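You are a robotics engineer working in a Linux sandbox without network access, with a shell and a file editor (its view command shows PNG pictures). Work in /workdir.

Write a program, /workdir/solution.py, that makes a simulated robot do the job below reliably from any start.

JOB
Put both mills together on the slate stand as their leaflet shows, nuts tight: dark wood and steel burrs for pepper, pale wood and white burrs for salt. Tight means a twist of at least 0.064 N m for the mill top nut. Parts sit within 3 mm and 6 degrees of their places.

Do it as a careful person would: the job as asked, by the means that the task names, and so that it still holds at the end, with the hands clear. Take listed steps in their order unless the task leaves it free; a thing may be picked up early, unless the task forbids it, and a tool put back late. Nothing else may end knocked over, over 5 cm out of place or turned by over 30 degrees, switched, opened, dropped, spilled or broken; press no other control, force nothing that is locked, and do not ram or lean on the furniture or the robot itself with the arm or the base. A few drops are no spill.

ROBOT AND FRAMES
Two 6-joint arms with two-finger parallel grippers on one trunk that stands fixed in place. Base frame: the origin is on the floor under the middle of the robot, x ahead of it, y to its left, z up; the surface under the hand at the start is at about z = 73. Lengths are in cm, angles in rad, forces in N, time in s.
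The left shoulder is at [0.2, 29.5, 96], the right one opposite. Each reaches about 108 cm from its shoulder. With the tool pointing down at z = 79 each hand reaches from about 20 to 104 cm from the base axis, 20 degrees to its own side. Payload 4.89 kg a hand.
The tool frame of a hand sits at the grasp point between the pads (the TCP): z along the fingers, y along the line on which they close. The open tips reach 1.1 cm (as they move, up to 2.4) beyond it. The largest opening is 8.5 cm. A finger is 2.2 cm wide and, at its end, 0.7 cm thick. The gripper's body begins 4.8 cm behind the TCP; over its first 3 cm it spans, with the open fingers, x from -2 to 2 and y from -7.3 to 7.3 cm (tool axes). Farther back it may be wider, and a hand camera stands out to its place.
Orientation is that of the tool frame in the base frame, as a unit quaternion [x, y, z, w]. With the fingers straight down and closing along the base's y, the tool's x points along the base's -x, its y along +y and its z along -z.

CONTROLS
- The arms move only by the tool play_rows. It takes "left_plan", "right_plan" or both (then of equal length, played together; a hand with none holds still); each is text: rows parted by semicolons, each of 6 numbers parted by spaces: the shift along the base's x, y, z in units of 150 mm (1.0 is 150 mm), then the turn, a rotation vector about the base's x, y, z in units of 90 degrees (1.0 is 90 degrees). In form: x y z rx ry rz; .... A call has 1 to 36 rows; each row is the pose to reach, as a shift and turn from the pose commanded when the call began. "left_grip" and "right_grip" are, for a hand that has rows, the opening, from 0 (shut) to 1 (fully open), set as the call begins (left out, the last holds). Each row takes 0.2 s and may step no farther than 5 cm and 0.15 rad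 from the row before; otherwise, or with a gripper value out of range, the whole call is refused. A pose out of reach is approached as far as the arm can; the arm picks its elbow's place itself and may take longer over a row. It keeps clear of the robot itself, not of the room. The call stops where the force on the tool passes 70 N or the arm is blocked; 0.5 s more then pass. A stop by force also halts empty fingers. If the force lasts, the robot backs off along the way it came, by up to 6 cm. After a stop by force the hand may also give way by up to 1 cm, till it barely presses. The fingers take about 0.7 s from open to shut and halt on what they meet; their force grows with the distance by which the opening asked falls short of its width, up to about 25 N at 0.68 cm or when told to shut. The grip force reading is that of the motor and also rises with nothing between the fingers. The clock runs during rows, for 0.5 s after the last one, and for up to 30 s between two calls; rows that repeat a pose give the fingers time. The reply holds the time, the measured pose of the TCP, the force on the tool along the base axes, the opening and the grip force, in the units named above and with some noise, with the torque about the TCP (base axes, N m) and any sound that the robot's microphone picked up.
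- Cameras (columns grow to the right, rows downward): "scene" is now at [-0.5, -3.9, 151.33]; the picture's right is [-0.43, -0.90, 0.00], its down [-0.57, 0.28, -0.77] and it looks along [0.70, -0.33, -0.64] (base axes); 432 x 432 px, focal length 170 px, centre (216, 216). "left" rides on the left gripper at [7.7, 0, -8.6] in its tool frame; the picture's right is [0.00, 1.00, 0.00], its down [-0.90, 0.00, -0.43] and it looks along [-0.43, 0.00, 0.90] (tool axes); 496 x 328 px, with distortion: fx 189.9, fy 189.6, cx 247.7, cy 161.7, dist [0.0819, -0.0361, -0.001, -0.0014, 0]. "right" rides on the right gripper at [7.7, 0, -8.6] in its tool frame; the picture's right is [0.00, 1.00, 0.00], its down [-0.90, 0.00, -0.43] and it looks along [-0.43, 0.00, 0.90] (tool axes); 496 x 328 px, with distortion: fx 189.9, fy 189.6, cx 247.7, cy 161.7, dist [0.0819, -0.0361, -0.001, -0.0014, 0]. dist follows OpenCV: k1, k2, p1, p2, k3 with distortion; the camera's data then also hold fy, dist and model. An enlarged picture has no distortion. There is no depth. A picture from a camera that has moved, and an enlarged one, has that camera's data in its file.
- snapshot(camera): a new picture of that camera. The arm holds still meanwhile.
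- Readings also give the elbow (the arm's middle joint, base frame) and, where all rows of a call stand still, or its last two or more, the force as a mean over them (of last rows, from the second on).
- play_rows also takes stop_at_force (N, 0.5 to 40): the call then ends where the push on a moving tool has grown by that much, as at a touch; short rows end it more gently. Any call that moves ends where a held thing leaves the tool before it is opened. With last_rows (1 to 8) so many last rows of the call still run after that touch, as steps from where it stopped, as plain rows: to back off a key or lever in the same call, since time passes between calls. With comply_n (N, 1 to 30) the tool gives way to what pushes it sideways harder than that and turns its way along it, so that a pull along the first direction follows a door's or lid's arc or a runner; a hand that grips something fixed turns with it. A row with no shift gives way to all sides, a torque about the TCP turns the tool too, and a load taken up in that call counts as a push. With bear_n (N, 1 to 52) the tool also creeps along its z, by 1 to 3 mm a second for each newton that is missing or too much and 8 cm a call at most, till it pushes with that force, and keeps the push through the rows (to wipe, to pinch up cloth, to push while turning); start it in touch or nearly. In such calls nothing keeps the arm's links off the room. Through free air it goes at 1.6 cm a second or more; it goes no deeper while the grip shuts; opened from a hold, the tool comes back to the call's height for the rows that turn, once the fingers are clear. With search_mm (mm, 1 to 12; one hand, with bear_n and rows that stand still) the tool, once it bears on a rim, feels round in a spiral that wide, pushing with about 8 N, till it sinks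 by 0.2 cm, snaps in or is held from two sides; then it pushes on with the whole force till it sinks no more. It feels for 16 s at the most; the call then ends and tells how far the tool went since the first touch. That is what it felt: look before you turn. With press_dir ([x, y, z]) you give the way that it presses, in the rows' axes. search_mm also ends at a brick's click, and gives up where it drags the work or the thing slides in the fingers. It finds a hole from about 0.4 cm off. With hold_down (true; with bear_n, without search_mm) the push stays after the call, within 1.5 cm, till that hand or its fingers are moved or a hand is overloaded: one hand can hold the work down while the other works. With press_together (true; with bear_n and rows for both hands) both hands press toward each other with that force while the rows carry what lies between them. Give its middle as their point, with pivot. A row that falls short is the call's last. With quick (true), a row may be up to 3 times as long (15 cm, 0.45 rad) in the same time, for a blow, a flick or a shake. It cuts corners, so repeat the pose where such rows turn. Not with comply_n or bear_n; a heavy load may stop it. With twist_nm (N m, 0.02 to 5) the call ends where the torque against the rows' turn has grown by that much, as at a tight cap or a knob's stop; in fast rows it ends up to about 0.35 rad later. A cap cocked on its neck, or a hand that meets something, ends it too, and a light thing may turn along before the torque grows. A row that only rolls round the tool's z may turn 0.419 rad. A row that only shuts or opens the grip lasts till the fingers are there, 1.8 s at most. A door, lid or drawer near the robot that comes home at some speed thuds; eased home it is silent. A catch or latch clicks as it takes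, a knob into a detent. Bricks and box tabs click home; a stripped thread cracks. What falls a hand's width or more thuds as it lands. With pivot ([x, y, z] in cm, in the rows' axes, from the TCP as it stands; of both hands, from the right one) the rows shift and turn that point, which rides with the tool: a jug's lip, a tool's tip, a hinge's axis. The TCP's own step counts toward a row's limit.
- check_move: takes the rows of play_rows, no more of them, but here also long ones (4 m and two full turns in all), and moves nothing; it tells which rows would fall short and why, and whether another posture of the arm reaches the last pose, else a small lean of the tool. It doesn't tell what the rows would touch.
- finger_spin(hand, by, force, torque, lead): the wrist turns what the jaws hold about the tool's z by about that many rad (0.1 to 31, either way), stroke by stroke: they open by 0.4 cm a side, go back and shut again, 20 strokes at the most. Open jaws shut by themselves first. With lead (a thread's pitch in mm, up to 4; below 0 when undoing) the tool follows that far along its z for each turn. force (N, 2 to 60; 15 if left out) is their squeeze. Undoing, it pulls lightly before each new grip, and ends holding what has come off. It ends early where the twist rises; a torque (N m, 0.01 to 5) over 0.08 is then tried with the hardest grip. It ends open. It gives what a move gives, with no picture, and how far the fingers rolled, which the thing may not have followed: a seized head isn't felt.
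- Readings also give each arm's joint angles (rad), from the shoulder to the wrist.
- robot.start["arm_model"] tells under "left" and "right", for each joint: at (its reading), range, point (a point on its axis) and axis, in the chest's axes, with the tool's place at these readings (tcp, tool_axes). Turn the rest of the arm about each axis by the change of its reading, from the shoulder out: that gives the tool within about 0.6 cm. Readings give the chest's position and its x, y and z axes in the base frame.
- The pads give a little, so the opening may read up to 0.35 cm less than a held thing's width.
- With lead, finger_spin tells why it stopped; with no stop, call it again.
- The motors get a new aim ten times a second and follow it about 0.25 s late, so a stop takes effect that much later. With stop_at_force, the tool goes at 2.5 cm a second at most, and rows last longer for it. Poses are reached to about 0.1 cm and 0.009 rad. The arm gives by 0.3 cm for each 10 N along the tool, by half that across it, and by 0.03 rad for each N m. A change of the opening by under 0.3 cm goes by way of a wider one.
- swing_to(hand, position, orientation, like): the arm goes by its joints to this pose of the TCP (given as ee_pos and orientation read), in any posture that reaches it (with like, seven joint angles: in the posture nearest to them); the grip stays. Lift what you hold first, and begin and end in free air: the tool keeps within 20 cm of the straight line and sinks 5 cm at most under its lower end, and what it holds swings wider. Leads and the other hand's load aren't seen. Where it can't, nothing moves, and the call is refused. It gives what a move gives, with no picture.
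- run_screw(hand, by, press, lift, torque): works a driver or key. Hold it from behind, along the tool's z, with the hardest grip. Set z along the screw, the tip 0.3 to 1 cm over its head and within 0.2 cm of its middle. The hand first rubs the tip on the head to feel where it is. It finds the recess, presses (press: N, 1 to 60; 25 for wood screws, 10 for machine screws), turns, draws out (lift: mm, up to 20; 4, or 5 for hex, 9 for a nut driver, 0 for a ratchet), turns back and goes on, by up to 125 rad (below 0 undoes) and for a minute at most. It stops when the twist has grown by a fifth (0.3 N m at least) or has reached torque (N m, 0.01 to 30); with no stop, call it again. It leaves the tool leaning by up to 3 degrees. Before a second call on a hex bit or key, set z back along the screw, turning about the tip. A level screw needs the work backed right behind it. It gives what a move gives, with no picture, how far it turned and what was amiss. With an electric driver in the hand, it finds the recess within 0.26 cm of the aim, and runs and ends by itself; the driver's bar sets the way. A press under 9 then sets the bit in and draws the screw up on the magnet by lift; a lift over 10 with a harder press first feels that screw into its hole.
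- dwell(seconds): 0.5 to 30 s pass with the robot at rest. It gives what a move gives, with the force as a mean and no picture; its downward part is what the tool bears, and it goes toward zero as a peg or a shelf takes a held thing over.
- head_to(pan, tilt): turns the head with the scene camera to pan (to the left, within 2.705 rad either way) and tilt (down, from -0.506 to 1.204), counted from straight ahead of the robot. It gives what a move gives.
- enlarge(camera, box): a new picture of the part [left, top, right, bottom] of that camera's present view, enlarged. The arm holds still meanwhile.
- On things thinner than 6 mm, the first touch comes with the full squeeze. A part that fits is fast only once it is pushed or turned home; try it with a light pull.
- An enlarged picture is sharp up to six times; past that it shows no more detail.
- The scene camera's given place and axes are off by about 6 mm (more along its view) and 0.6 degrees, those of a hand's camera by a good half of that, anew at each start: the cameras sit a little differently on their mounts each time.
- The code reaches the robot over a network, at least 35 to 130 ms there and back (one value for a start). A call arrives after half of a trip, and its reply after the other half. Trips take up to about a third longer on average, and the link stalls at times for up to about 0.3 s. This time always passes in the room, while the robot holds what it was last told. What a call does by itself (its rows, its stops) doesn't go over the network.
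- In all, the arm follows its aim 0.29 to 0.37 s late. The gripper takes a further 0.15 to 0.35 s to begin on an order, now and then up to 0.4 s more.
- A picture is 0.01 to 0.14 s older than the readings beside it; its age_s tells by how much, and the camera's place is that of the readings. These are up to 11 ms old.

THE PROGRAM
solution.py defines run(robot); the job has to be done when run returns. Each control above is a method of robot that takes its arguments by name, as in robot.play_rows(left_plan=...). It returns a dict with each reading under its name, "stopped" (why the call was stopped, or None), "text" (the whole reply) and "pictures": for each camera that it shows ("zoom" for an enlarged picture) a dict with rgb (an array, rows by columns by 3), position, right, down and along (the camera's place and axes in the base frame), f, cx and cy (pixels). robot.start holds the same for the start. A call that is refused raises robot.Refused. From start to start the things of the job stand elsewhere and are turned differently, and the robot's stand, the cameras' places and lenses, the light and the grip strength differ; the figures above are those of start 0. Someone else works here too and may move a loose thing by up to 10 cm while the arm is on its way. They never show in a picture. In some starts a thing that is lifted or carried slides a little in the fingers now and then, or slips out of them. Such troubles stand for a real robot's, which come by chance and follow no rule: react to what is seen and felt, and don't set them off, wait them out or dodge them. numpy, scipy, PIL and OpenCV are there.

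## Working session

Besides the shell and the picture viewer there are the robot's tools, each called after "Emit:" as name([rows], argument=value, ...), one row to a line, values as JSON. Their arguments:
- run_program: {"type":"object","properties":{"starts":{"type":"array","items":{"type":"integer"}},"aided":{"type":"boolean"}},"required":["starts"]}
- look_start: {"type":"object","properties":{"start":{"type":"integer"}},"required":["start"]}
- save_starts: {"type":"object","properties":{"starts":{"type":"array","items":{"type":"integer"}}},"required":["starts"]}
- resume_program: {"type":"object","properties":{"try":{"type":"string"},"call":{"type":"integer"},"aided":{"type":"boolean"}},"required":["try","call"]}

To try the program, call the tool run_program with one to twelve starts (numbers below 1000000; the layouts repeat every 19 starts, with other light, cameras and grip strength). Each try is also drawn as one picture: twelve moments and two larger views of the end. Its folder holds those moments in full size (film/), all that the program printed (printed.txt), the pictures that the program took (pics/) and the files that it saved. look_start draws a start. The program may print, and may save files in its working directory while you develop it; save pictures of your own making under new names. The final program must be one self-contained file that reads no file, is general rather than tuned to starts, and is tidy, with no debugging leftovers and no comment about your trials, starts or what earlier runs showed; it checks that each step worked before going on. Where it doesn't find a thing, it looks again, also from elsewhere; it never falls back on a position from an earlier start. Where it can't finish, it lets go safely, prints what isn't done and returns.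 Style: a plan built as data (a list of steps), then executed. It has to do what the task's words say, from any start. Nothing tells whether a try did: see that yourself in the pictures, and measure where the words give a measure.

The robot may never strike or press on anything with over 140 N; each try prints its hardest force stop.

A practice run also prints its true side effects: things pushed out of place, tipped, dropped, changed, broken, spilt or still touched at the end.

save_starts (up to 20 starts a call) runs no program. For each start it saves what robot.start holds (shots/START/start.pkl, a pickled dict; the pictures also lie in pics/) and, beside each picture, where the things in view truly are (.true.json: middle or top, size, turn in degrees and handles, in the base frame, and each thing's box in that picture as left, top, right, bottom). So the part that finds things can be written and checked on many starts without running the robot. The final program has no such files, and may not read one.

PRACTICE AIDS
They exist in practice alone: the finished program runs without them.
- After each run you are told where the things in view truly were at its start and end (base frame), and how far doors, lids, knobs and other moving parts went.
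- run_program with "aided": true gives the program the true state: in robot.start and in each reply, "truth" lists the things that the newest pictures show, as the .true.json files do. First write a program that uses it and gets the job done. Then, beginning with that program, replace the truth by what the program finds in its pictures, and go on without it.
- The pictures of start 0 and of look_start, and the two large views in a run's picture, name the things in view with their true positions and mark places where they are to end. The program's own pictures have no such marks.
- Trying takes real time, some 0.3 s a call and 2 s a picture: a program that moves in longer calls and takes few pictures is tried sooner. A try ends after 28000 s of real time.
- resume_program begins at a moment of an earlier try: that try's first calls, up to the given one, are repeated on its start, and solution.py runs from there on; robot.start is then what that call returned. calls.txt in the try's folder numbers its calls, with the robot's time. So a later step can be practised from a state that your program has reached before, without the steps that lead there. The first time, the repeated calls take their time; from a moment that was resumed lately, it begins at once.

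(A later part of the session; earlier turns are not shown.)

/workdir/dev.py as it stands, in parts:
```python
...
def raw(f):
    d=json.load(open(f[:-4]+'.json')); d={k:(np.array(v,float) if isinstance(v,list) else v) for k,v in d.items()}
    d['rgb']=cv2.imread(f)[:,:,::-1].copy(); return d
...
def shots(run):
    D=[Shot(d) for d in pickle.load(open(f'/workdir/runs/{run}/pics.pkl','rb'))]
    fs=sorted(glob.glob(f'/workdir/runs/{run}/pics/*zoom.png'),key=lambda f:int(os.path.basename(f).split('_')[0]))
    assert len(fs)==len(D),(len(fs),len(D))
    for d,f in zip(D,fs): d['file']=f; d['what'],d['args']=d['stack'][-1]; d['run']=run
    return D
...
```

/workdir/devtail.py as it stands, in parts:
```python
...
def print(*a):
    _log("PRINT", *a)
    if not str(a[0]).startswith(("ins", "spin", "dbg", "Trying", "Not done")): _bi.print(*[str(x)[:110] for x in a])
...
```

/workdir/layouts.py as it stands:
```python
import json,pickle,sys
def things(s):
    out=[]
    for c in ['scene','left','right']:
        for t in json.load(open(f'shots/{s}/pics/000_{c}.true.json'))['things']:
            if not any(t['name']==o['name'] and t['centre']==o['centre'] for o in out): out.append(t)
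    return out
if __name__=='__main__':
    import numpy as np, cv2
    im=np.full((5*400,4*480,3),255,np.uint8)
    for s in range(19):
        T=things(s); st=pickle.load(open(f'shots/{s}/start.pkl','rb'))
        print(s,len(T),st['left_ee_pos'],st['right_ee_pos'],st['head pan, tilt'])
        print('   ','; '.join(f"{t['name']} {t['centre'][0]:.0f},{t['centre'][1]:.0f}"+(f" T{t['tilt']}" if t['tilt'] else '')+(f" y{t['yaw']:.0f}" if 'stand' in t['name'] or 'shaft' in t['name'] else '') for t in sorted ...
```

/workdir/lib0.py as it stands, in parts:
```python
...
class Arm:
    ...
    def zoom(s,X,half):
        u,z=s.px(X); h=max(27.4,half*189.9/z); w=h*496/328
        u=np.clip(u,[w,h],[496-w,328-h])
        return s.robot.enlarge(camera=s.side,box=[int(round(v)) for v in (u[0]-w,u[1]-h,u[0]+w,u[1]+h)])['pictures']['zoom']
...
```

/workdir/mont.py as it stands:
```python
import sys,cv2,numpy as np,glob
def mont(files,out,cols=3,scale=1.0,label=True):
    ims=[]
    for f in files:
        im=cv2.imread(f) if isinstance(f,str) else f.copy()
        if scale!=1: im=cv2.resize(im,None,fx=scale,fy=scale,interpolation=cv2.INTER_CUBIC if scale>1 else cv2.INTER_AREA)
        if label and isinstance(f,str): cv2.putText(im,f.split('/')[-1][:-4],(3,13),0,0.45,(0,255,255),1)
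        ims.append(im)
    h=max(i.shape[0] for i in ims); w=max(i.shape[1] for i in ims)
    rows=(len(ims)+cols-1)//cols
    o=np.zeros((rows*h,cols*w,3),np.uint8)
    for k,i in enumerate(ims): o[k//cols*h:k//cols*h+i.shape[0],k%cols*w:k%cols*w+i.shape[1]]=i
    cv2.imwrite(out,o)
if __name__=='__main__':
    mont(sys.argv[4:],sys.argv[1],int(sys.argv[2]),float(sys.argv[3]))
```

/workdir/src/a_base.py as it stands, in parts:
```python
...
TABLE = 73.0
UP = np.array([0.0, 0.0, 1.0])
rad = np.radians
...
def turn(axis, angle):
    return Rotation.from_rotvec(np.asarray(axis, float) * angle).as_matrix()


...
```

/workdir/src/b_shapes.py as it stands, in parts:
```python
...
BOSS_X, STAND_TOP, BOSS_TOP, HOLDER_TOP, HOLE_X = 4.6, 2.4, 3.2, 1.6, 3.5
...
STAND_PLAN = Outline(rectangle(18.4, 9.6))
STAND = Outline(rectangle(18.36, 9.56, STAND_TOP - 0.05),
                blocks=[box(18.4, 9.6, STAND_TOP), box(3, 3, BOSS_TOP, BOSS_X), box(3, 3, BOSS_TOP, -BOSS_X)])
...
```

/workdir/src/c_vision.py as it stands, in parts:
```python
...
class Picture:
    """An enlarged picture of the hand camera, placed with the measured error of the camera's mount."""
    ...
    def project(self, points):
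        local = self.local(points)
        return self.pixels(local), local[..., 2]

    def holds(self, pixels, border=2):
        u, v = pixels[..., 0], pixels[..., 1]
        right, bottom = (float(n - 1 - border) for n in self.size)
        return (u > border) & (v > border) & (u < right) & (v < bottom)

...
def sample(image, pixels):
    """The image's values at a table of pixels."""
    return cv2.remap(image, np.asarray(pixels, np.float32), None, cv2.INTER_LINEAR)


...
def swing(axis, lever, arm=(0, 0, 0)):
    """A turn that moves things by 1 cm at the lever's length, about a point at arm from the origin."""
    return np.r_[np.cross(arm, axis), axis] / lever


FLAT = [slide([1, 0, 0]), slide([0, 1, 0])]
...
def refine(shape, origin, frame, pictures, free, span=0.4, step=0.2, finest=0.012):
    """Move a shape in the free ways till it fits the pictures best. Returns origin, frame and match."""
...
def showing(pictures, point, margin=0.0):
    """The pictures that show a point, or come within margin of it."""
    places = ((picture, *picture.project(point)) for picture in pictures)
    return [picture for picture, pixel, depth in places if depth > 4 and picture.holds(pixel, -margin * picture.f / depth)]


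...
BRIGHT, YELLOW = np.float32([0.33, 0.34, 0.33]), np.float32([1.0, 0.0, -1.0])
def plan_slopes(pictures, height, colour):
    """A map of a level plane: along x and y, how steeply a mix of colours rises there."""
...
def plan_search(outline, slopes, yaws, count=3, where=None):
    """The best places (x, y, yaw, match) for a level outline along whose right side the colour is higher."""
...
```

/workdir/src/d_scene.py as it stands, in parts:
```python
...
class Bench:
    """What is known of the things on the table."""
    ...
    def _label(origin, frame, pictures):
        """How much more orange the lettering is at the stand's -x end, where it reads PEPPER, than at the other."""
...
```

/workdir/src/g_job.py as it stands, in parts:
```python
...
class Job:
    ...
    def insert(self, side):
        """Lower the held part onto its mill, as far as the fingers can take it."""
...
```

```bash
cd /workdir
for s in 0 18; do cut -c1-200 runs/013_start$s/log.txt | tail -4; cat runs/013_start$s/printed.txt; ls -la --time-style=full-iso runs/013_start$s/log.txt; done; ls -la --time-style=full-iso runs/013_start*/log.txt | cut -c40-; grep -v "examine\|inspect\|look_at\|right_grip" runs/013_start6/log.txt | cut -c1-170 | awk 'NR<=110'
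```

```text
[48 t32]   find_room  list36 ->  [array([ 48.6, -60.9,  73. ]), array([104.4, -34.5,  73. ]), array([ 82.43, -18.9 ,  73.  ])] cpu4
[48 t32]   measure_stand 
[48 t32]    calibrate  list5
[67 t73]   find_room  list36 ->  [array([ 48.9, -60.9,  73. ]), array([104.7,  10.8,  73. ]), array([ 82.58, -18.9 ,  73.  ])] cpu4
-rw-r--r-- 1 agent agent 561 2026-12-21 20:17:37.161143018 +0000 runs/013_start0/log.txt
[46 t31]   photograph_table  list7
[47 t42]     play_rows {'right_grip': 1.0} [42.08, -2.08, 111.02] w 8.51 gf 0.0 f [-0.3, 0.1, 0.2] m [-0.02, 0.0, -0.02]  {}
[102 t87]   photograph_table  -> list42  cpu1
[102 t87]   find_room  list42 ->  [array([ 49.8, -75.3,  73. ]), array([99.9, -1.2, 73. ]), array([ 16.35, -34.43,  73.  ])] cpu4
-rw-r--r-- 1 agent agent 708 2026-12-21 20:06:58.613116255 +0000 runs/013_start18/log.txt
21 20:17:37.161143018 +0000 runs/013_start0/log.txt
21 20:06:51.645115963 +0000 runs/013_start1/log.txt
21 20:17:35.201142936 +0000 runs/013_start11/log.txt
21 20:06:08.533114156 +0000 runs/013_start13/log.txt
21 20:06:37.569115373 +0000 runs/013_start15/log.txt
21 20:06:46.449115745 +0000 runs/013_start16/log.txt
21 20:06:58.613116255 +0000 runs/013_start18/log.txt
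21 20:06:09.193114184 +0000 runs/013_start3/log.txt
21 20:06:42.737115590 +0000 runs/013_start4/log.txt
21 23:48:16.749672771 +0000 runs/013_start6/log.txt
21 20:28:51.785171293 +0000 runs/013_start7/log.txt
21 20:07:06.213116574 +0000 runs/013_start9/log.txt
[0 t0]  park_left_hand 
[1 t5]  survey 
[1 t5]   photograph_table  list6
[46 t30]   photograph_table  -> list36  cpu1
[46 t30]   find_room  list36 ->  [array([ 48. , -61.5,  73. ]), array([105.3, -37.2,  73. ]), array([ 82.58, -28.2 ,  73.  ])] cpu4
[46 t30]   photograph_table  list7
[99 t102]   photograph_table  -> list42  cpu39
[99 t102]   find_room  list42 ->  [array([ 63.6, -61.2,  73. ]), array([101.7, -37.8,  73. ]), array([ 82.58, -28.2 ,  73.  ])] cpu3
[99 t102]   measure_stand 
[99 t102]    calibrate  list5
[116 t158]   find_room  list42 ->  [array([ 49.5, -61.2,  73. ]), array([102. , -37.5,  73. ]), array([ 16.43, -36.3 ,  73.  ])] cpu3
[116 t158]   _search  list14 upright inf  list42 -> list112  cpu30
[116 t158]   _accept  list14 list16 -> list11  cpu0
[187 t424]   _accept  list14 list5 -> ()  cpu0
[187 t424]   _accept  () () -> ()  cpu0
[187 t424]   _accept  () () -> ()  cpu0
[187 t424]   _accept  () () -> ()  cpu0
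[187 t424]   _accept  () () -> ()  cpu0
[187 t424]   _search  (<top nut None z0.00>, <top bearing None z0.00>, <top nut None z0.00>) lying inf  list42 -> list24  cpu193
[187 t424]   _accept  (<top nut None z0.00>, <top bearing None z0.00>, <top nut None z0.00>) () -> ()  cpu0
[187 t424]   _search  (<spring None z0.00>, <spring None z0.00>) lying inf  list42 -> list12  cpu23
[187 t424]   _accept  (<spring None z0.00>, <spring None z0.00>) list9 -> (<spring [ 65.26 -37.23  74.1 ] z1.00>, <spring [ 74.  -59.2  74.1] z1.00>)  cpu0
[196 t482]   _accept  (<spring [ 65.15 -37.34  74.1 ] z1.00>, <spring [ 73.89 -59.37  74.1 ] z1.00>) ((1.3185590201677428, spring, [100.59 -57.56  73.57], ), (1.219330464
[196 t482]   _search  (<top nut None z0.00>, <top bearing None z0.00>, <top nut None z0.00>) on top inf  list42 -> list24  cpu26
[196 t482]   _accept  (<top nut None z0.00>, <top bearing None z0.00>, <top nut None z0.00>) ((1.1393622592811123, top bearing, [ 51.58 -15.79  74.2 ], ), (1.037590833771
[205 t542]   _accept  (<top nut None z0.00>, <top bearing [ 51.58 -15.79  75.05] z1.00>, <top nut None z0.00>) () -> ()  cpu0
[205 t542]   _accept  () () -> ()  cpu0
[205 t542]   photograph_table  list6
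[253 t621]   photograph_table  -> list36  cpu1
[253 t621]   stays <thing [ 66.21 -22.77  74.17] z1.00> list36 0.35 -> True  cpu1
[253 t621]   stays <thing [ 77.93 -32.81  73.8 ] z1.00> list36 0.35 -> True  cpu0
[253 t621]   stays <thing [ 77.4  -12.75  73.8 ] z1.00> list36 0.35 -> True  cpu0
[253 t621]   stays <foot ring [ 54.01 -33.63  73.78] z1.00> list36 0.35 -> True  cpu0
[253 t621]   stays <steel burr shaft [ 77.52 -16.38  80.25] z1.00> list36 0.35 -> True  cpu0
[253 t621]   stays <steel burr ring [74.86  4.27 73.6 ] z1.00> list36 0.35 -> True  cpu0
[253 t621]   stays <spring [ 65.15 -37.34  74.1 ] z1.00> list36 0.35 -> True  cpu0
[253 t621]   stays <dark body [77.71 15.74 76.8 ] z1.00> list36 0.35 -> True  cpu0
[253 t621]   stays <top bearing [71.41 -3.03 73.85] z1.00> list36 0.35 -> True  cpu0
[253 t621]   stays <dark head [44.54 -5.91 74.7 ] z1.00> list36 0.35 -> True  cpu0
[253 t621]   stays <foot ring [60.84 -5.26 73.78] z1.00> list36 0.35 -> True  cpu0
[253 t621]   stays <white burr shaft [ 77.9  -29.46  80.25] z1.00> list36 0.35 -> True  cpu0
[253 t621]   stays <white burr ring [ 51.24 -15.98  73.6 ] z1.00> list36 0.35 -> True  cpu0
[253 t621]   stays <spring [ 73.89 -59.37  74.1 ] z1.00> list36 0.35 -> True  cpu0
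[253 t621]   stays <pale body [ 71.56 -45.14  76.8 ] z1.00> list36 0.35 -> True  cpu0
[253 t621]   stays <pale head [ 53.92 -44.52  74.7 ] z1.00> list36 0.35 -> True  cpu0
[253 t621]   _search  (<top nut None z0.00>, <top bearing [ 51.58 -15.79  75.05] z1.00>, <top nut None z0.00>) upright inf  list36 -> list24  cpu7
[253 t621]   _accept  (<top nut None z0.00>, <top bearing [ 51.58 -15.79  75.05] z1.00>, <top nut None z0.00>) () -> ()  cpu0
[253 t621]   _search  (<top bearing [ 51.58 -15.79  75.05] z1.00>) lying 14  list36 -> ()  cpu12
[253 t621]   _accept  (<top bearing [ 51.58 -15.79  75.05] z1.00>) () -> ()  cpu0
[253 t621]   _accept  () () -> ()  cpu0
[253 t621]   _search  (<top bearing [ 51.58 -15.79  75.05] z1.00>) on top 14  list36 -> list12  cpu5
[253 t621]   _accept  (<top bearing [ 51.58 -15.79  75.05] z1.00>) ((0.8655438093163763, top bearing, [ 64.15 -15.43  76.54], ), (0.8146644649455755, top bearing, [ 51.09
[260 t673]   _accept  (<top bearing [ 64.28 -14.67  76.88] z0.41>) ((0.8146644649455755, top bearing, [ 51.09 -16.17  75.9 ], )) -> (<top bearing [ 51.09 -16.17  75.05] z
[268 t702]   _accept  (<top bearing [ 51.09 -16.17  75.05] z-1.00>) () -> ()  cpu0
[268 t702]   _accept  () () -> ()  cpu0
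[268 t702]   _search  (<top nut None z0.00>, <top bearing [ 51.09 -16.17  75.05] z-1.00>, <top nut None z0.00>) lying inf  list36 -> list24  cpu173
[268 t702]   _accept  (<top nut None z0.00>, <top bearing [ 51.09 -16.17  75.05] z-1.00>, <top nut None z0.00>) ((0.788557629827861, top bearing, [ 84.06 -25.86  74.14], 
[275 t753]   _accept  (<top nut None z0.00>, <top bearing [ 83.26 -25.15  74.48] z0.41>, <top nut None z0.00>) () -> ()  cpu0
[275 t753]   _accept  () () -> ()  cpu0
[275 t753]   _search  (<top nut None z0.00>, <top nut None z0.00>) on top inf  list36 -> list12  cpu15
[275 t753]   _accept  (<top nut None z0.00>, <top nut None z0.00>) () -> ()  cpu0
[275 t753]   _accept  () () -> ()  cpu0
[275 t753]   photograph_table  list7
[331 t868]   photograph_table  -> list42  cpu1
[331 t868]   stays <thing [ 66.21 -22.77  74.17] z1.00> list42 0.35 -> True  cpu0
[331 t868]   stays <thing [ 77.93 -32.81  73.8 ] z1.00> list42 0.35 -> True  cpu0
[331 t868]   stays <thing [ 77.4  -12.75  73.8 ] z1.00> list42 0.35 -> True  cpu0
[331 t868]   stays <foot ring [ 54.01 -33.63  73.78] z1.00> list42 0.35 -> True  cpu0
[331 t868]   stays <steel burr shaft [ 77.52 -16.38  80.25] z1.00> list42 0.35 -> True  cpu0
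[331 t868]   stays <steel burr ring [74.86  4.27 73.6 ] z1.00> list42 0.35 -> True  cpu0
[331 t868]   stays <spring [ 65.15 -37.34  74.1 ] z1.00> list42 0.35 -> True  cpu0
[331 t868]   stays <dark body [77.71 15.74 76.8 ] z1.00> list42 0.35 -> True  cpu0
[331 t868]   stays <top bearing [71.41 -3.03 73.85] z1.00> list42 0.35 -> True  cpu0
[331 t868]   stays <dark head [44.54 -5.91 74.7 ] z1.00> list42 0.35 -> True  cpu0
[331 t868]   stays <foot ring [60.84 -5.26 73.78] z1.00> list42 0.35 -> True  cpu0
[331 t868]   stays <white burr shaft [ 77.9  -29.46  80.25] z1.00> list42 0.35 -> True  cpu0
[331 t868]   stays <white burr ring [ 51.24 -15.98  73.6 ] z1.00> list42 0.35 -> True  cpu0
[331 t868]   stays <spring [ 73.89 -59.37  74.1 ] z1.00> list42 0.35 -> True  cpu0
[331 t868]   stays <pale body [ 71.56 -45.14  76.8 ] z1.00> list42 0.35 -> True  cpu0
[331 t868]   stays <top bearing [ 83.26 -25.15  74.48] z0.41> list42 0.35 -> False  cpu0
[331 t868]   stays <pale head [ 53.92 -44.52  74.7 ] z1.00> list42 0.35 -> True  cpu0
[331 t868]   _search  (<top nut None z0.00>, <top bearing [ 83.26 -25.15  74.48] z0.41>, <top nut None z0.00>) upright inf  list42 -> list24  cpu8
[331 t868]   _accept  (<top nut None z0.00>, <top bearing [ 83.26 -25.15  74.48] z0.41>, <top nut None z0.00>) () -> ()  cpu0
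[331 t868]   _search  (<top bearing [ 83.26 -25.15  74.48] z0.41>) lying 14  list42 -> list12  cpu21
[331 t868]   _accept  (<top bearing [ 83.26 -25.15  74.48] z0.41>) () -> ()  cpu0
[331 t868]   _accept  () () -> ()  cpu0
[331 t868]   _search  (<top bearing [ 83.26 -25.15  74.48] z0.41>) on top 14  list42 -> list12  cpu4
[331 t868]   _accept  (<top bearing [ 83.26 -25.15  74.48] z0.41>) () -> ()  cpu0
[331 t868]   _accept  () () -> ()  cpu0
[331 t868]   _search  (<top nut None z0.00>, <top bearing [ 83.26 -25.15  74.48] z0.41>, <top nut None z0.00>) lying inf  list42 -> list24  cpu188
[331 t868]   _accept  (<top nut None z0.00>, <top bearing [ 83.26 -25.15  74.48] z0.41>, <top nut None z0.00>) () -> ()  cpu0
[331 t868]   _accept  () () -> ()  cpu0
[331 t868]   _search  (<top nut None z0.00>, <top bearing [ 83.26 -25.15  74.48] z0.41>, <top nut None z0.00>) on top inf  list42 -> list24  cpu27
[331 t868]   _accept  (<top nut None z0.00>, <top bearing [ 83.26 -25.15  74.48] z0.41>, <top nut None z0.00>) list8 -> (<top bearing [ 51.5  -15.79  75.05] z1.00>)  cpu0
[339 t930]   _accept  (<top nut None z0.00>, <top bearing [ 51.5  -15.79  75.05] z1.00>, <top nut None z0.00>) ((0.9599224387838157, top bearing, [74.83  4.19 75.9 ], ), 
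[344 t948]   _accept  (<top nut None z0.00>, <top bearing [74.83  4.19 75.05] z-1.00>, <top nut None z0.00>) ((0.8171104442942874, top bearing, [ 53.67 -33.48  76.25], ),
[351 t976]   _accept  (<top nut None z0.00>, <top bearing [ 53.67 -33.48  75.4 ] z-1.00>, <top nut None z0.00>) () -> ()  cpu0
[351 t976]   _accept  () () -> ()  cpu0
[351 t976]  fit  -1 foot ring
[351 t976]   choose  foot ring [ 67.02 -18.25  75.4 ] 0.0
[351 t976]   choose  -> (G[c1.4 <foot ring [60.84 -5.26 73.78] z1.00> pose[60.38 -5.26 75.51][0. 5.] pitch5], True)  cpu5
[351 t976]   take  G[c1.4 <foot ring [60.84 -5.26 73.78] z1.00> pose[60.38 -5.26 75.51][0. 5.] pitch5]
[354 t993]    stays <foot ring [60.84 -5.26 73.78] z1.00> () 0.3 -> True  cpu0
[365 t1020]   insert  -1
[370 t1030]    stays <thing [ 66.21 -22.77  74.17] z1.00> () 0.3 -> True  cpu0
[373 t1040]     play_rows {'stop_at_force': 5} [66.76, -18.27, 77.97] w 4.92 gf 21.3 f [-0.2, 0.2, -0.1] m [-0.03, 0.04, -0.03] stopped in row 8 (right hand): the force o
[373 t1040] PRINT ins foot ring -1 rise 0.0 left 0.08 True [5. 4.] 0 0 0
[373 t1040]   let_go 
[375 t1045]   seated  <foot ring [60.84 -5.26 73.78] z1.00> -1
[381 t1061] PRINT dbg seated foot ring [ 0.07 -0.09 -0.02] 0.53 0.6
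```

```bash
cd /workdir && for d in runs/013*; do echo $d $(ls $d/pics/*zoom.png | wc -l); done; cat > t20.py <<'EOF'
from dev import *
def zooms(run): return sorted(glob.glob(f'/workdir/runs/{run}/pics/*zoom.png'),key=lambda f:int(os.path.basename(f).split('_')[0]))
def pics(run,a=0,b=36,mount=np.zeros(6)): return [Picture(raw(f),mount) for f in zooms(run)[a:b]]
def plan(ps,h=TABLE,step=0.15):
    G=np.stack(np.meshgrid(np.arange(115,10,-step),np.arange(40,-85,-step),indexing='ij'),-1); P=np.dstack([G,np.full(G.shape[:2],h)])
    tot=np.zeros(P.shape,np.float32); n=np.zeros(P.shape[:2])
    for p in ps:
        u,d=p.project(P); ins=p.holds(u)&(d>4); tot+=sample(p.rgb,u.clip(-9,9999))*ins[...,None]; n+=ins
    return (tot/np.maximum(n,1)[...,None]).astype(np.uint8)[:,:,::-1],n
if __name__=='__main__':
    ps=pics('013_start6'); print(ps[0].rgb.shape,ps[0].f)
    a,n=plan(ps); b,m=plan(pics('013_start6',36,78))
    cv2.imwrite('pics/a.png',np.hstack([a,b]))
EOF
OMP_NUM_THREADS=1 python t20.py
```

```text
runs/013_start0 46
runs/013_start1 46
runs/013_start11 46
runs/013_start13 46
runs/013_start15 46
runs/013_start16 46
runs/013_start18 78
runs/013_start3 46
runs/013_start4 46
runs/013_start6 1250
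runs/013_start7 110
runs/013_start9 46
(324, 496, 3) 602.2
```

View /workdir/pics/a.png

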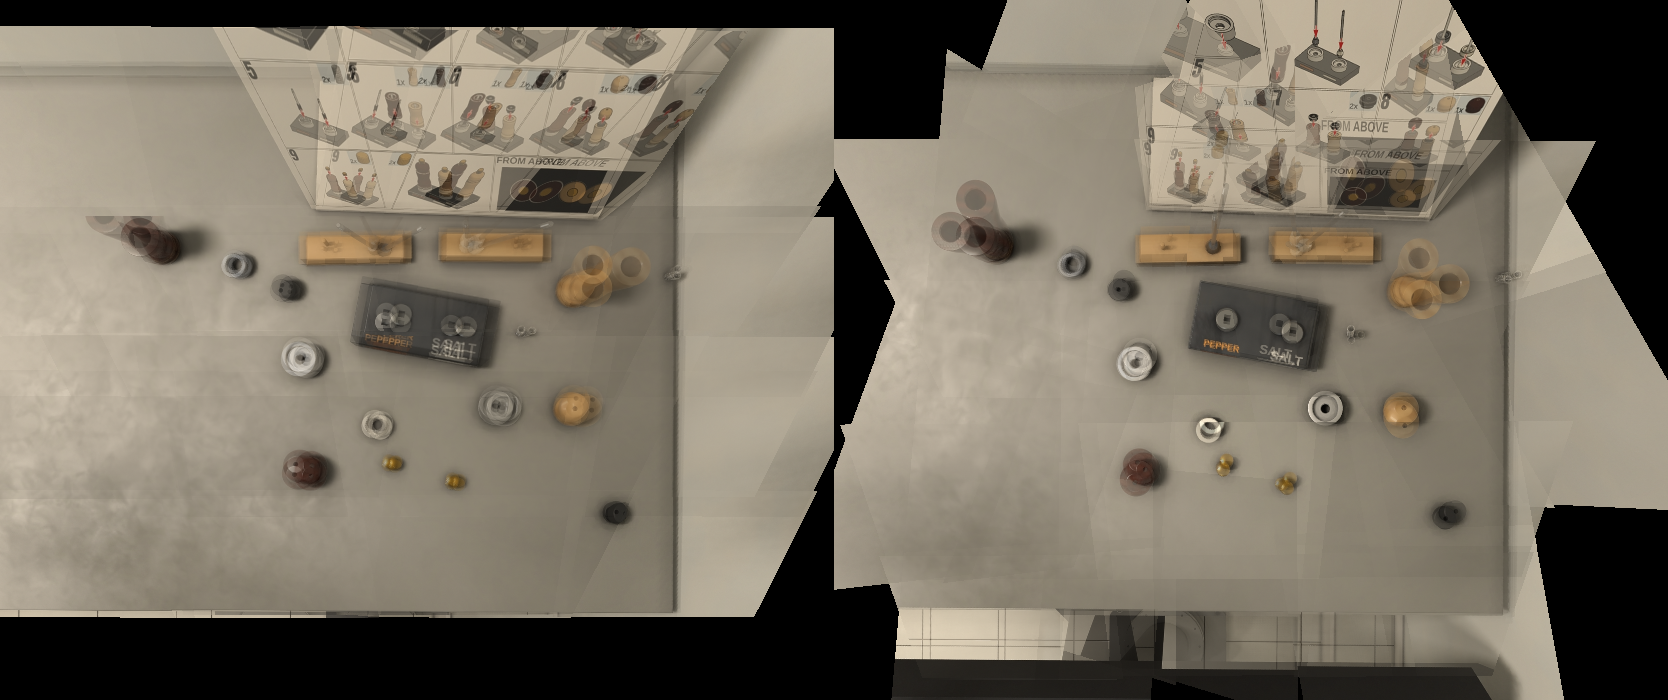

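```bash
cd /workdir && cat > t21.py <<'EOF'
from t20 import *
for st in (6,7,18,0,1,3,4,9,11,13,15,16):
    ps=pics(f'013_start{st}'); out=[]
    seeds = plan_search(STAND_PLAN, plan_slopes(ps, TABLE + STAND_TOP, BRIGHT), rad(np.arange(0, 180, 3)), 8)
    for x,y,yaw,s in seeds[:3]:
        near = showing(ps, np.array([x, y, TABLE]), 10)
        origin, frame, score = refine(STAND, np.array([x, y, TABLE]), turn(UP, yaw), near, FLAT + [swing(UP, 8)],(0.9, 0.9, 0.6), 0.3, 0.03)
        out.append((round(float(x)),round(float(y)),round(s,2),round(score,2),round(Bench._label(origin,frame,near),2),len(near)))
    print(st,out)
EOF
OMP_NUM_THREADS=1 /usr/bin/time -v python t21.py 2>&1 | grep -v "^\s" ; python -c "
import cv2;print(cv2.getNumThreads(), cv2.__version__)"
```

```text
bash: line 104: /usr/bin/time: No such file or directory
2 4.12.0
```

```bash
cd /workdir && OMP_NUM_THREADS=1 python t21.py 2>&1
```

```text
6 [(33, -55, 0.51, 0.23, -0.0, 7), (65, -24, 0.47, 0.23, 0.01, 13), (84, -44, 0.47, 0.21, -0.06, 9)]
7 [(58, -25, 0.53, 0.24, -0.31, 12), (85, -64, 0.51, 0.18, -0.01, 6), (88, -66, 0.47, 0.15, -0.02, 6)]
18 [(65, -36, 0.6, 0.24, 0.0, 10), (90, -66, 0.56, 0.17, -0.01, 6), (65, -47, 0.53, 0.17, -0.01, 12)]
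0 [(65, -23, 0.51, 0.29, 0.0, 14), (29, -50, 0.48, 0.25, 0.01, 6), (33, -55, 0.46, 0.25, -0.0, 7)]
1 [(77, -32, 0.53, 0.24, 0.01, 7), (65, -24, 0.51, 0.32, 0.0, 13), (33, -55, 0.5, 0.22, -0.01, 7)]
3 [(67, -32, 0.52, 0.29, 0.03, 10), (81, -28, 0.48, 0.08, -0.02, 9), (82, -24, 0.46, 0.15, -0.05, 11)]
4 [(73, -25, 0.58, 0.43, 0.01, 14), (42, -55, 0.47, 0.16, -0.0, 9), (96, -25, 0.47, 0.28, 0.03, 3)]
9 [(53, -29, 0.58, 0.27, -0.01, 7), (79, -25, 0.54, 0.24, 0.0, 11), (87, -39, 0.5, 0.36, 0.07, 8)]
11 [(47, -25, 0.61, 0.41, 0.72, 14), (90, -63, 0.58, 0.19, -0.01, 7), (87, -61, 0.58, 0.16, -0.01, 7)]
13 [(87, -63, 0.72, 0.22, -0.01, 7), (90, -65, 0.61, 0.2, -0.01, 6), (84, -62, 0.55, 0.18, -0.02, 7)]
15 [(89, -61, 0.51, 0.14, 0.0, 7), (85, -59, 0.5, 0.17, 0.0, 7), (61, -31, 0.46, 0.32, 0.02, 10)]
16 [(83, -71, 0.49, 0.18, -0.03, 4), (62, -37, 0.47, 0.38, 0.01, 11), (85, -74, 0.46, 0.16, -0.03, 4)]
```

```bash
cd /workdir && cat > t21.py <<'EOF'
from t20 import *
from layouts import things
ims=[]
for st in (6,0,18,4):
    ps=pics(f'013_start{st}'); out=[]
    print([ (t['centre'],t['yaw']) for t in things(st) if 'stand' in t['name']])
    sl=plan_slopes(ps, TABLE + STAND_TOP, BRIGHT)
    seeds = plan_search(STAND_PLAN, sl, rad(np.arange(0, 180, 3)), 8)
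    for x,y,yaw,s in seeds:
        near = showing(ps, np.array([x, y, TABLE]), 10)
        origin, frame, score = refine(STAND, np.array([x, y, TABLE]), turn(UP, yaw), near, FLAT + [swing(UP, 8)],(0.9, 0.9, 0.6), 0.3, 0.03)
        out.append((round(float(x),1),round(float(y),1),round(np.degrees(yaw)),round(s,2),round(score,2),round(Bench._label(origin,frame,near),2)))
    print(st,out)
    ims.append(np.dstack([128+127*sl[::-1,::-1,0],128+127*sl[::-1,::-1,1],128+0*sl[...,0]]).astype(np.uint8))
cv2.imwrite('pics/a.png',cv2.resize(np.vstack([np.hstack(ims[:2]),np.hstack(ims[2:])]),None,fx=1.6,fy=1.6))
EOF
OMP_NUM_THREADS=1 python t21.py 2>&1
```

```text
[([66.2, -22.8, 74.6], -100.0)]
6 [(33.0, -55.2, 0, 0.51, 0.23, -0.0), (64.5, -23.7, 81, 0.47, 0.23, 0.01), (83.7, -43.8, 87, 0.47, 0.21, -0.06), (28.5, -50.7, 90, 0.43, 0.22, 0.01), (85.8, -35.4, 87, 0.43, 0.2, 0.06), (86.1, -32.1, 87, 0.42, 0.18, 0.02), (60.9, -28.2, 168, 0.41, 0.09, -0.09), (78.0, -16.5, 87, 0.4, 0.17, -0.01)]
[([66.5, -23.3, 74.6], -96.0)]
0 [(64.5, -23.4, 84, 0.51, 0.29, 0.0), (28.8, -50.1, 90, 0.48, 0.25, 0.01), (33.3, -54.6, 0, 0.46, 0.25, -0.0), (67.8, -23.7, 87, 0.46, 0.24, 0.02), (72.3, -29.7, 0, 0.43, 0.08, -0.47), (84.0, -36.0, 90, 0.41, 0.14, 0.08), (79.2, -34.5, 90, 0.39, 0.13, 0.03), (89.4, -54.0, 0, 0.38, 0.12, 0.0)]
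[([62.7, -35.7, 74.6], -93.0)]
18 [(64.8, -36.0, 90, 0.6, 0.24, 0.0), (90.0, -66.0, 144, 0.56, 0.17, -0.01), (64.8, -46.5, 90, 0.53, 0.17, -0.01), (84.6, -62.4, 147, 0.5, 0.17, -0.01), (64.8, -40.8, 90, 0.49, 0.14, 0.03), (76.5, -45.6, 90, 0.48, 0.14, 0.25), (66.6, -30.0, 0, 0.48, 0.16, -0.57), (93.0, -68.1, 147, 0.47, 0.19, -0.01)]
[([72.8, -24.0, 74.6], -92.0)]
4 [(72.6, -24.9, 87, 0.58, 0.43, 0.01), (42.0, -54.6, 0, 0.47, 0.16, -0.0), (96.3, -24.6, 87, 0.47, 0.28, 0.03), (96.0, -37.2, 90, 0.46, 0.23, -0.02), (96.0, -33.6, 90, 0.46, 0.27, -0.03), (74.7, -29.4, 177, 0.44, 0.11, 0.11), (93.0, -33.6, 93, 0.44, 0.23, -0.04), (28.8, 26.1, 90, 0.43, 0.31, -0.02)]
```

View /workdir/pics/a.png

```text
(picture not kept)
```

```bash
cd /workdir && grep -n "PRINT\|  fit \|survey\|^\[[0-9 t]*\]  fit" runs/013_start6/log.txt | cut -c1-150 | head -70; echo; grep -o "_search.*cpu[0-9]*" runs/013_start6/log.txt | sed 's/.*) \([a-z ]*\) \(inf\|14\) .*cpu\([0-9]*\)/\1 \2 \3/' | awk '{k=$1" "$(NF-1); s[k]+=$NF; n[k]++} END{for(k in s) print k,n[k],s[k]}'; ls runs/013_start6/pics | sed 's/^[0-9]*_//' | sort | uniq -c
```

```text
2:[1 t5]  survey 
143:[351 t976]  fit  -1 foot ring
155:[373 t1040] PRINT ins foot ring -1 rise 0.0 left 0.08 True [5. 4.] 0 0 0
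159:[381 t1061] PRINT dbg seated foot ring [ 0.07 -0.09 -0.02] 0.53 0.6
161:[381 t1061]  fit  1 foot ring
173:[401 t1118] PRINT ins foot ring 1 rise 0.0 left 0.2 True [ 5. 30.] 0 0 0
177:[410 t1142] PRINT dbg seated foot ring [ 0.02 -0.05 -0.02] 0.54 0.5
179:[410 t1142]  fit  -1 steel burr shaft
190:[434 t1204] PRINT ins steel burr shaft -1 rise 0.0 left 0.05 False [-12.   0.] 0 0 0.0
194:[443 t1229] PRINT dbg seated steel burr shaft [ 0.07 -0.13  0.08] 0.48 0.2
196:[443 t1229]  fit  1 white burr shaft
208:[458 t1272] PRINT ins white burr shaft 1 rise 0.0 left 0.03 True [-10.  -0.] 0 0 0.0
212:[468 t1300] PRINT dbg seated white burr shaft [ 0.   -0.13  0.07] 0.44 0.2
214:[468 t1300]  fit  -1 steel burr ring
225:[488 t1368] PRINT ins steel burr ring -1 rise 6.3 left 6.34 False [5. 0.] 0 0 0
229:[496 t1390] PRINT dbg seated steel burr ring [ 0.17 -0.03 -0.09] 0.37 4.8
231:[496 t1390]  fit  1 white burr ring
242:[516 t1460] PRINT ins white burr ring 1 rise 1.8 left 1.91 False [ 5. 35.] 0 0 0
246:[526 t1489] PRINT dbg seated white burr ring [-0.03 -0.12 -0.02] 0.38 0.6
248:[526 t1489]  fit  -1 spring
259:[545 t1556] PRINT ins spring -1 rise 3.6 left 3.41 False [5. 5.] 0 0 0
263:[555 t1584] PRINT dbg seated spring [ 0.   0.  -0.6] 0.05
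265:[555 t1584] PRINT Trying again: the spring is not in its place.
268:[557 t1590]   survey  spring
390:[782 t2226] PRINT Trying again: the spring is no longer where it was.
393:[784 t2232]   survey  spring
529:[1033 t2973] PRINT Trying again: the spring is no longer where it was.
532:[1035 t2979]   survey  spring
645:[1280 t3657] PRINT Trying again: the arm did not reach its pose.
653:[1286 t3678] PRINT Trying again: the spring is no longer where it was.
656:[1288 t3684]   survey  spring
794:[1549 t4458] PRINT Trying again: the spring is no longer where it was.
797:[1551 t4464]   survey  spring
925:[1787 t5115] PRINT Trying again: the spring is no longer where it was.
928:[1789 t5121]   survey  spring
1038:[2016 t5736] PRINT Trying again: the arm did not reach its pose.
1041:[2018 t5740] PRINT Could not fit the spring of the pepper mill: the arm did not reach its pose.
1042:[2018 t5740] PRINT Not done: fit the spring of the pepper mill; fit the spring of the salt mill; fit the dark body of the pepper mill; fit the pa

on 14 16 70
upright inf 26 239
lying inf 26 3961
lying 14 31 615
_search list112 1 0
on inf 25 649
      1 left.json
      1 left.png
      1 right.json
      1 right.png
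      1 scene.json
      1 scene.png
   1250 zoom.json
   1250 zoom.png
```

```bash
cd /workdir && sed -n '248,270p;380,392p' runs/013_start6/log.txt | cut -c1-220; cat > /tmp/q.py <<'EOF'
import sys; sys.path.insert(0,'/workdir')
from dev import *
D=shots('013_start6')
sel=[d for d in D if 526<d.call<=555]
for d in sel: print(d.call,d.what,[ (t['name'][:11],t['centre'],t['tilt']) for t in d.truth if 'spring' in t['name']])
cv2.imwrite('/workdir/pics/a.png',np.vstack([np.hstack([cv2.resize(cv2.imread(d.file),(496,328)) for d in sel[k:k+3]]) for k in (0,3)]))
EOF
OMP_NUM_THREADS=1 python /tmp/q.py
```

```text
[526 t1489]  fit  -1 spring
[526 t1489]   choose  spring [ 67.02 -18.25  77.7 ] 0.0
[526 t1489]   choose  -> (G[c1.2 <spring [ 65.15 -37.34  74.1 ] z1.00> pose[ 65.28 -37.34  75.84][0. 5.] pitch5], True)  cpu7
[526 t1489]   take  G[c1.2 <spring [ 65.15 -37.34  74.1 ] z1.00> pose[ 65.28 -37.34  75.84][0. 5.] pitch5]
[529 t1509]     play_rows {'right_grip': 0.2764705882352941} [65.91, -37.31, 82.43] w 2.39 gf 0.1 f [-0.5, -0.3, -0.3] m [-0.03, -0.02, 0.04]  {}
[530 t1509]    stays <spring [ 65.15 -37.34  74.1 ] z1.00> () 0.3 -> True  cpu0
[534 t1521]     play_rows {'right_grip': 0.08823529411764705} [65.24, -37.33, 76.04] w 0.78 gf 0.0 f [0.2, 0.2, 0.4] m [0.0, 0.02, 0.03]  {}
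[534 t1521]    look_at_load  taken
[536 t1525]   insert  -1
[539 t1537]    look_at_load  hover
[541 t1537]    stays <thing [ 66.21 -22.77  74.17] z1.00> () 0.3 -> True  cpu0
[545 t1556] PRINT ins spring -1 rise 3.6 left 3.41 False [5. 5.] 0 0 0
[545 t1556]   let_go 
[546 t1558]     play_rows {'right_grip': 0.23411764705882354} [67.08, -18.2, 84.16] w 1.99 gf 0.0 f [0.3, 0.0, -0.2] m [-0.01, 0.0, 0.01]  {}
[547 t1561]   seated  <spring [ 65.15 -37.34  74.1 ] z1.00> -1
[555 t1584] PRINT dbg seated spring [ 0.   0.  -0.6] 0.05
[555 t1584]   seated  -> False  cpu1
[555 t1584] PRINT Trying again: the spring is not in its place.
[555 t1584]   let_go 
[556 t1588]     play_rows {'right_grip': 0.37176470588235294} [61.15, -25.18, 92.83] w 3.2 gf 0.2 f [0.1, -0.4, 0.0] m [-0.03, 0.0, 0.02]  {}
[557 t1590]   survey  spring
[557 t1590]    photograph_table  list6
[559 t1595]     play_rows {'right_grip': 1.0} [61.24, -25.2, 96.81] w 8.49 gf 0.0 f [-0.2, -0.4, 0.7] m [0.01, 0.0, -0.02]  {}
[778 t2186]    _accept  (<top nut None z0.00>, <top nut None z0.00>) () -> ()  cpu0
[778 t2186]    _accept  () () -> ()  cpu0
[778 t2186]    _search  (<top nut None z0.00>, <top nut None z0.00>) on top inf  list42 -> list12  cpu10
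[778 t2186]    _accept  (<top nut None z0.00>, <top nut None z0.00>) () -> ()  cpu0
[778 t2186]    _accept  () () -> ()  cpu0
[778 t2186]   choose  spring [ 67.02 -18.25  77.7 ] 0.4
[778 t2186]   choose  -> (G[c2.0 <spring [ 58.33 -37.28  74.1 ] z1.00> pose[ 58.53 -37.28  76.02][ 0. 25.] pitch25], True)  cpu5
[778 t2186]   take  G[c2.0 <spring [ 58.33 -37.28  74.1 ] z1.00> pose[ 58.53 -37.28  76.02][ 0. 25.] pitch25]
[781 t2226]     play_rows {'right_grip': 0.2764705882352941} [61.29, -37.28, 81.85] w 2.37 gf 0.1 f [0.3, 0.5, -0.1] m [0.0, 0.0, -0.01]  {}
[782 t2226]    stays <spring [ 58.33 -37.28  74.1 ] z1.00> () 0.3 -> False  cpu0
[782 t2226] PRINT Trying again: the spring is no longer where it was.
[782 t2226]   let_go 
[783 t2230]     play_rows {'right_grip': 0.42000000000000004} [61.29, -37.28, 81.85] w 3.6 gf 0.0 f [0.6, 0.3, 0.5] m [0.01, 0.0, -0.04]  {}
530 take [('burr spring', [65.2, -37.2, 74.1], 0), ('burr spring', [73.9, -59.3, 74.1], 0)]
535 look_at_load [('burr spring', [58.4, -37.1, 74.1], 0), ('burr spring', [73.9, -59.3, 74.1], 0)]
540 look_at_load [('burr spring', [58.4, -37.1, 74.1], 0), ('burr spring', [73.9, -59.3, 74.1], 0)]
541 insert [('burr spring', [58.4, -37.1, 74.1], 0), ('burr spring', [73.9, -59.3, 74.1], 0)]
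551 seated [('burr spring', [58.4, -37.1, 74.1], 0), ('burr spring', [73.9, -59.3, 74.1], 0)]
555 seated [('burr spring', [58.4, -37.1, 74.1], 0), ('burr spring', [73.9, -59.3, 74.1], 0)]
```

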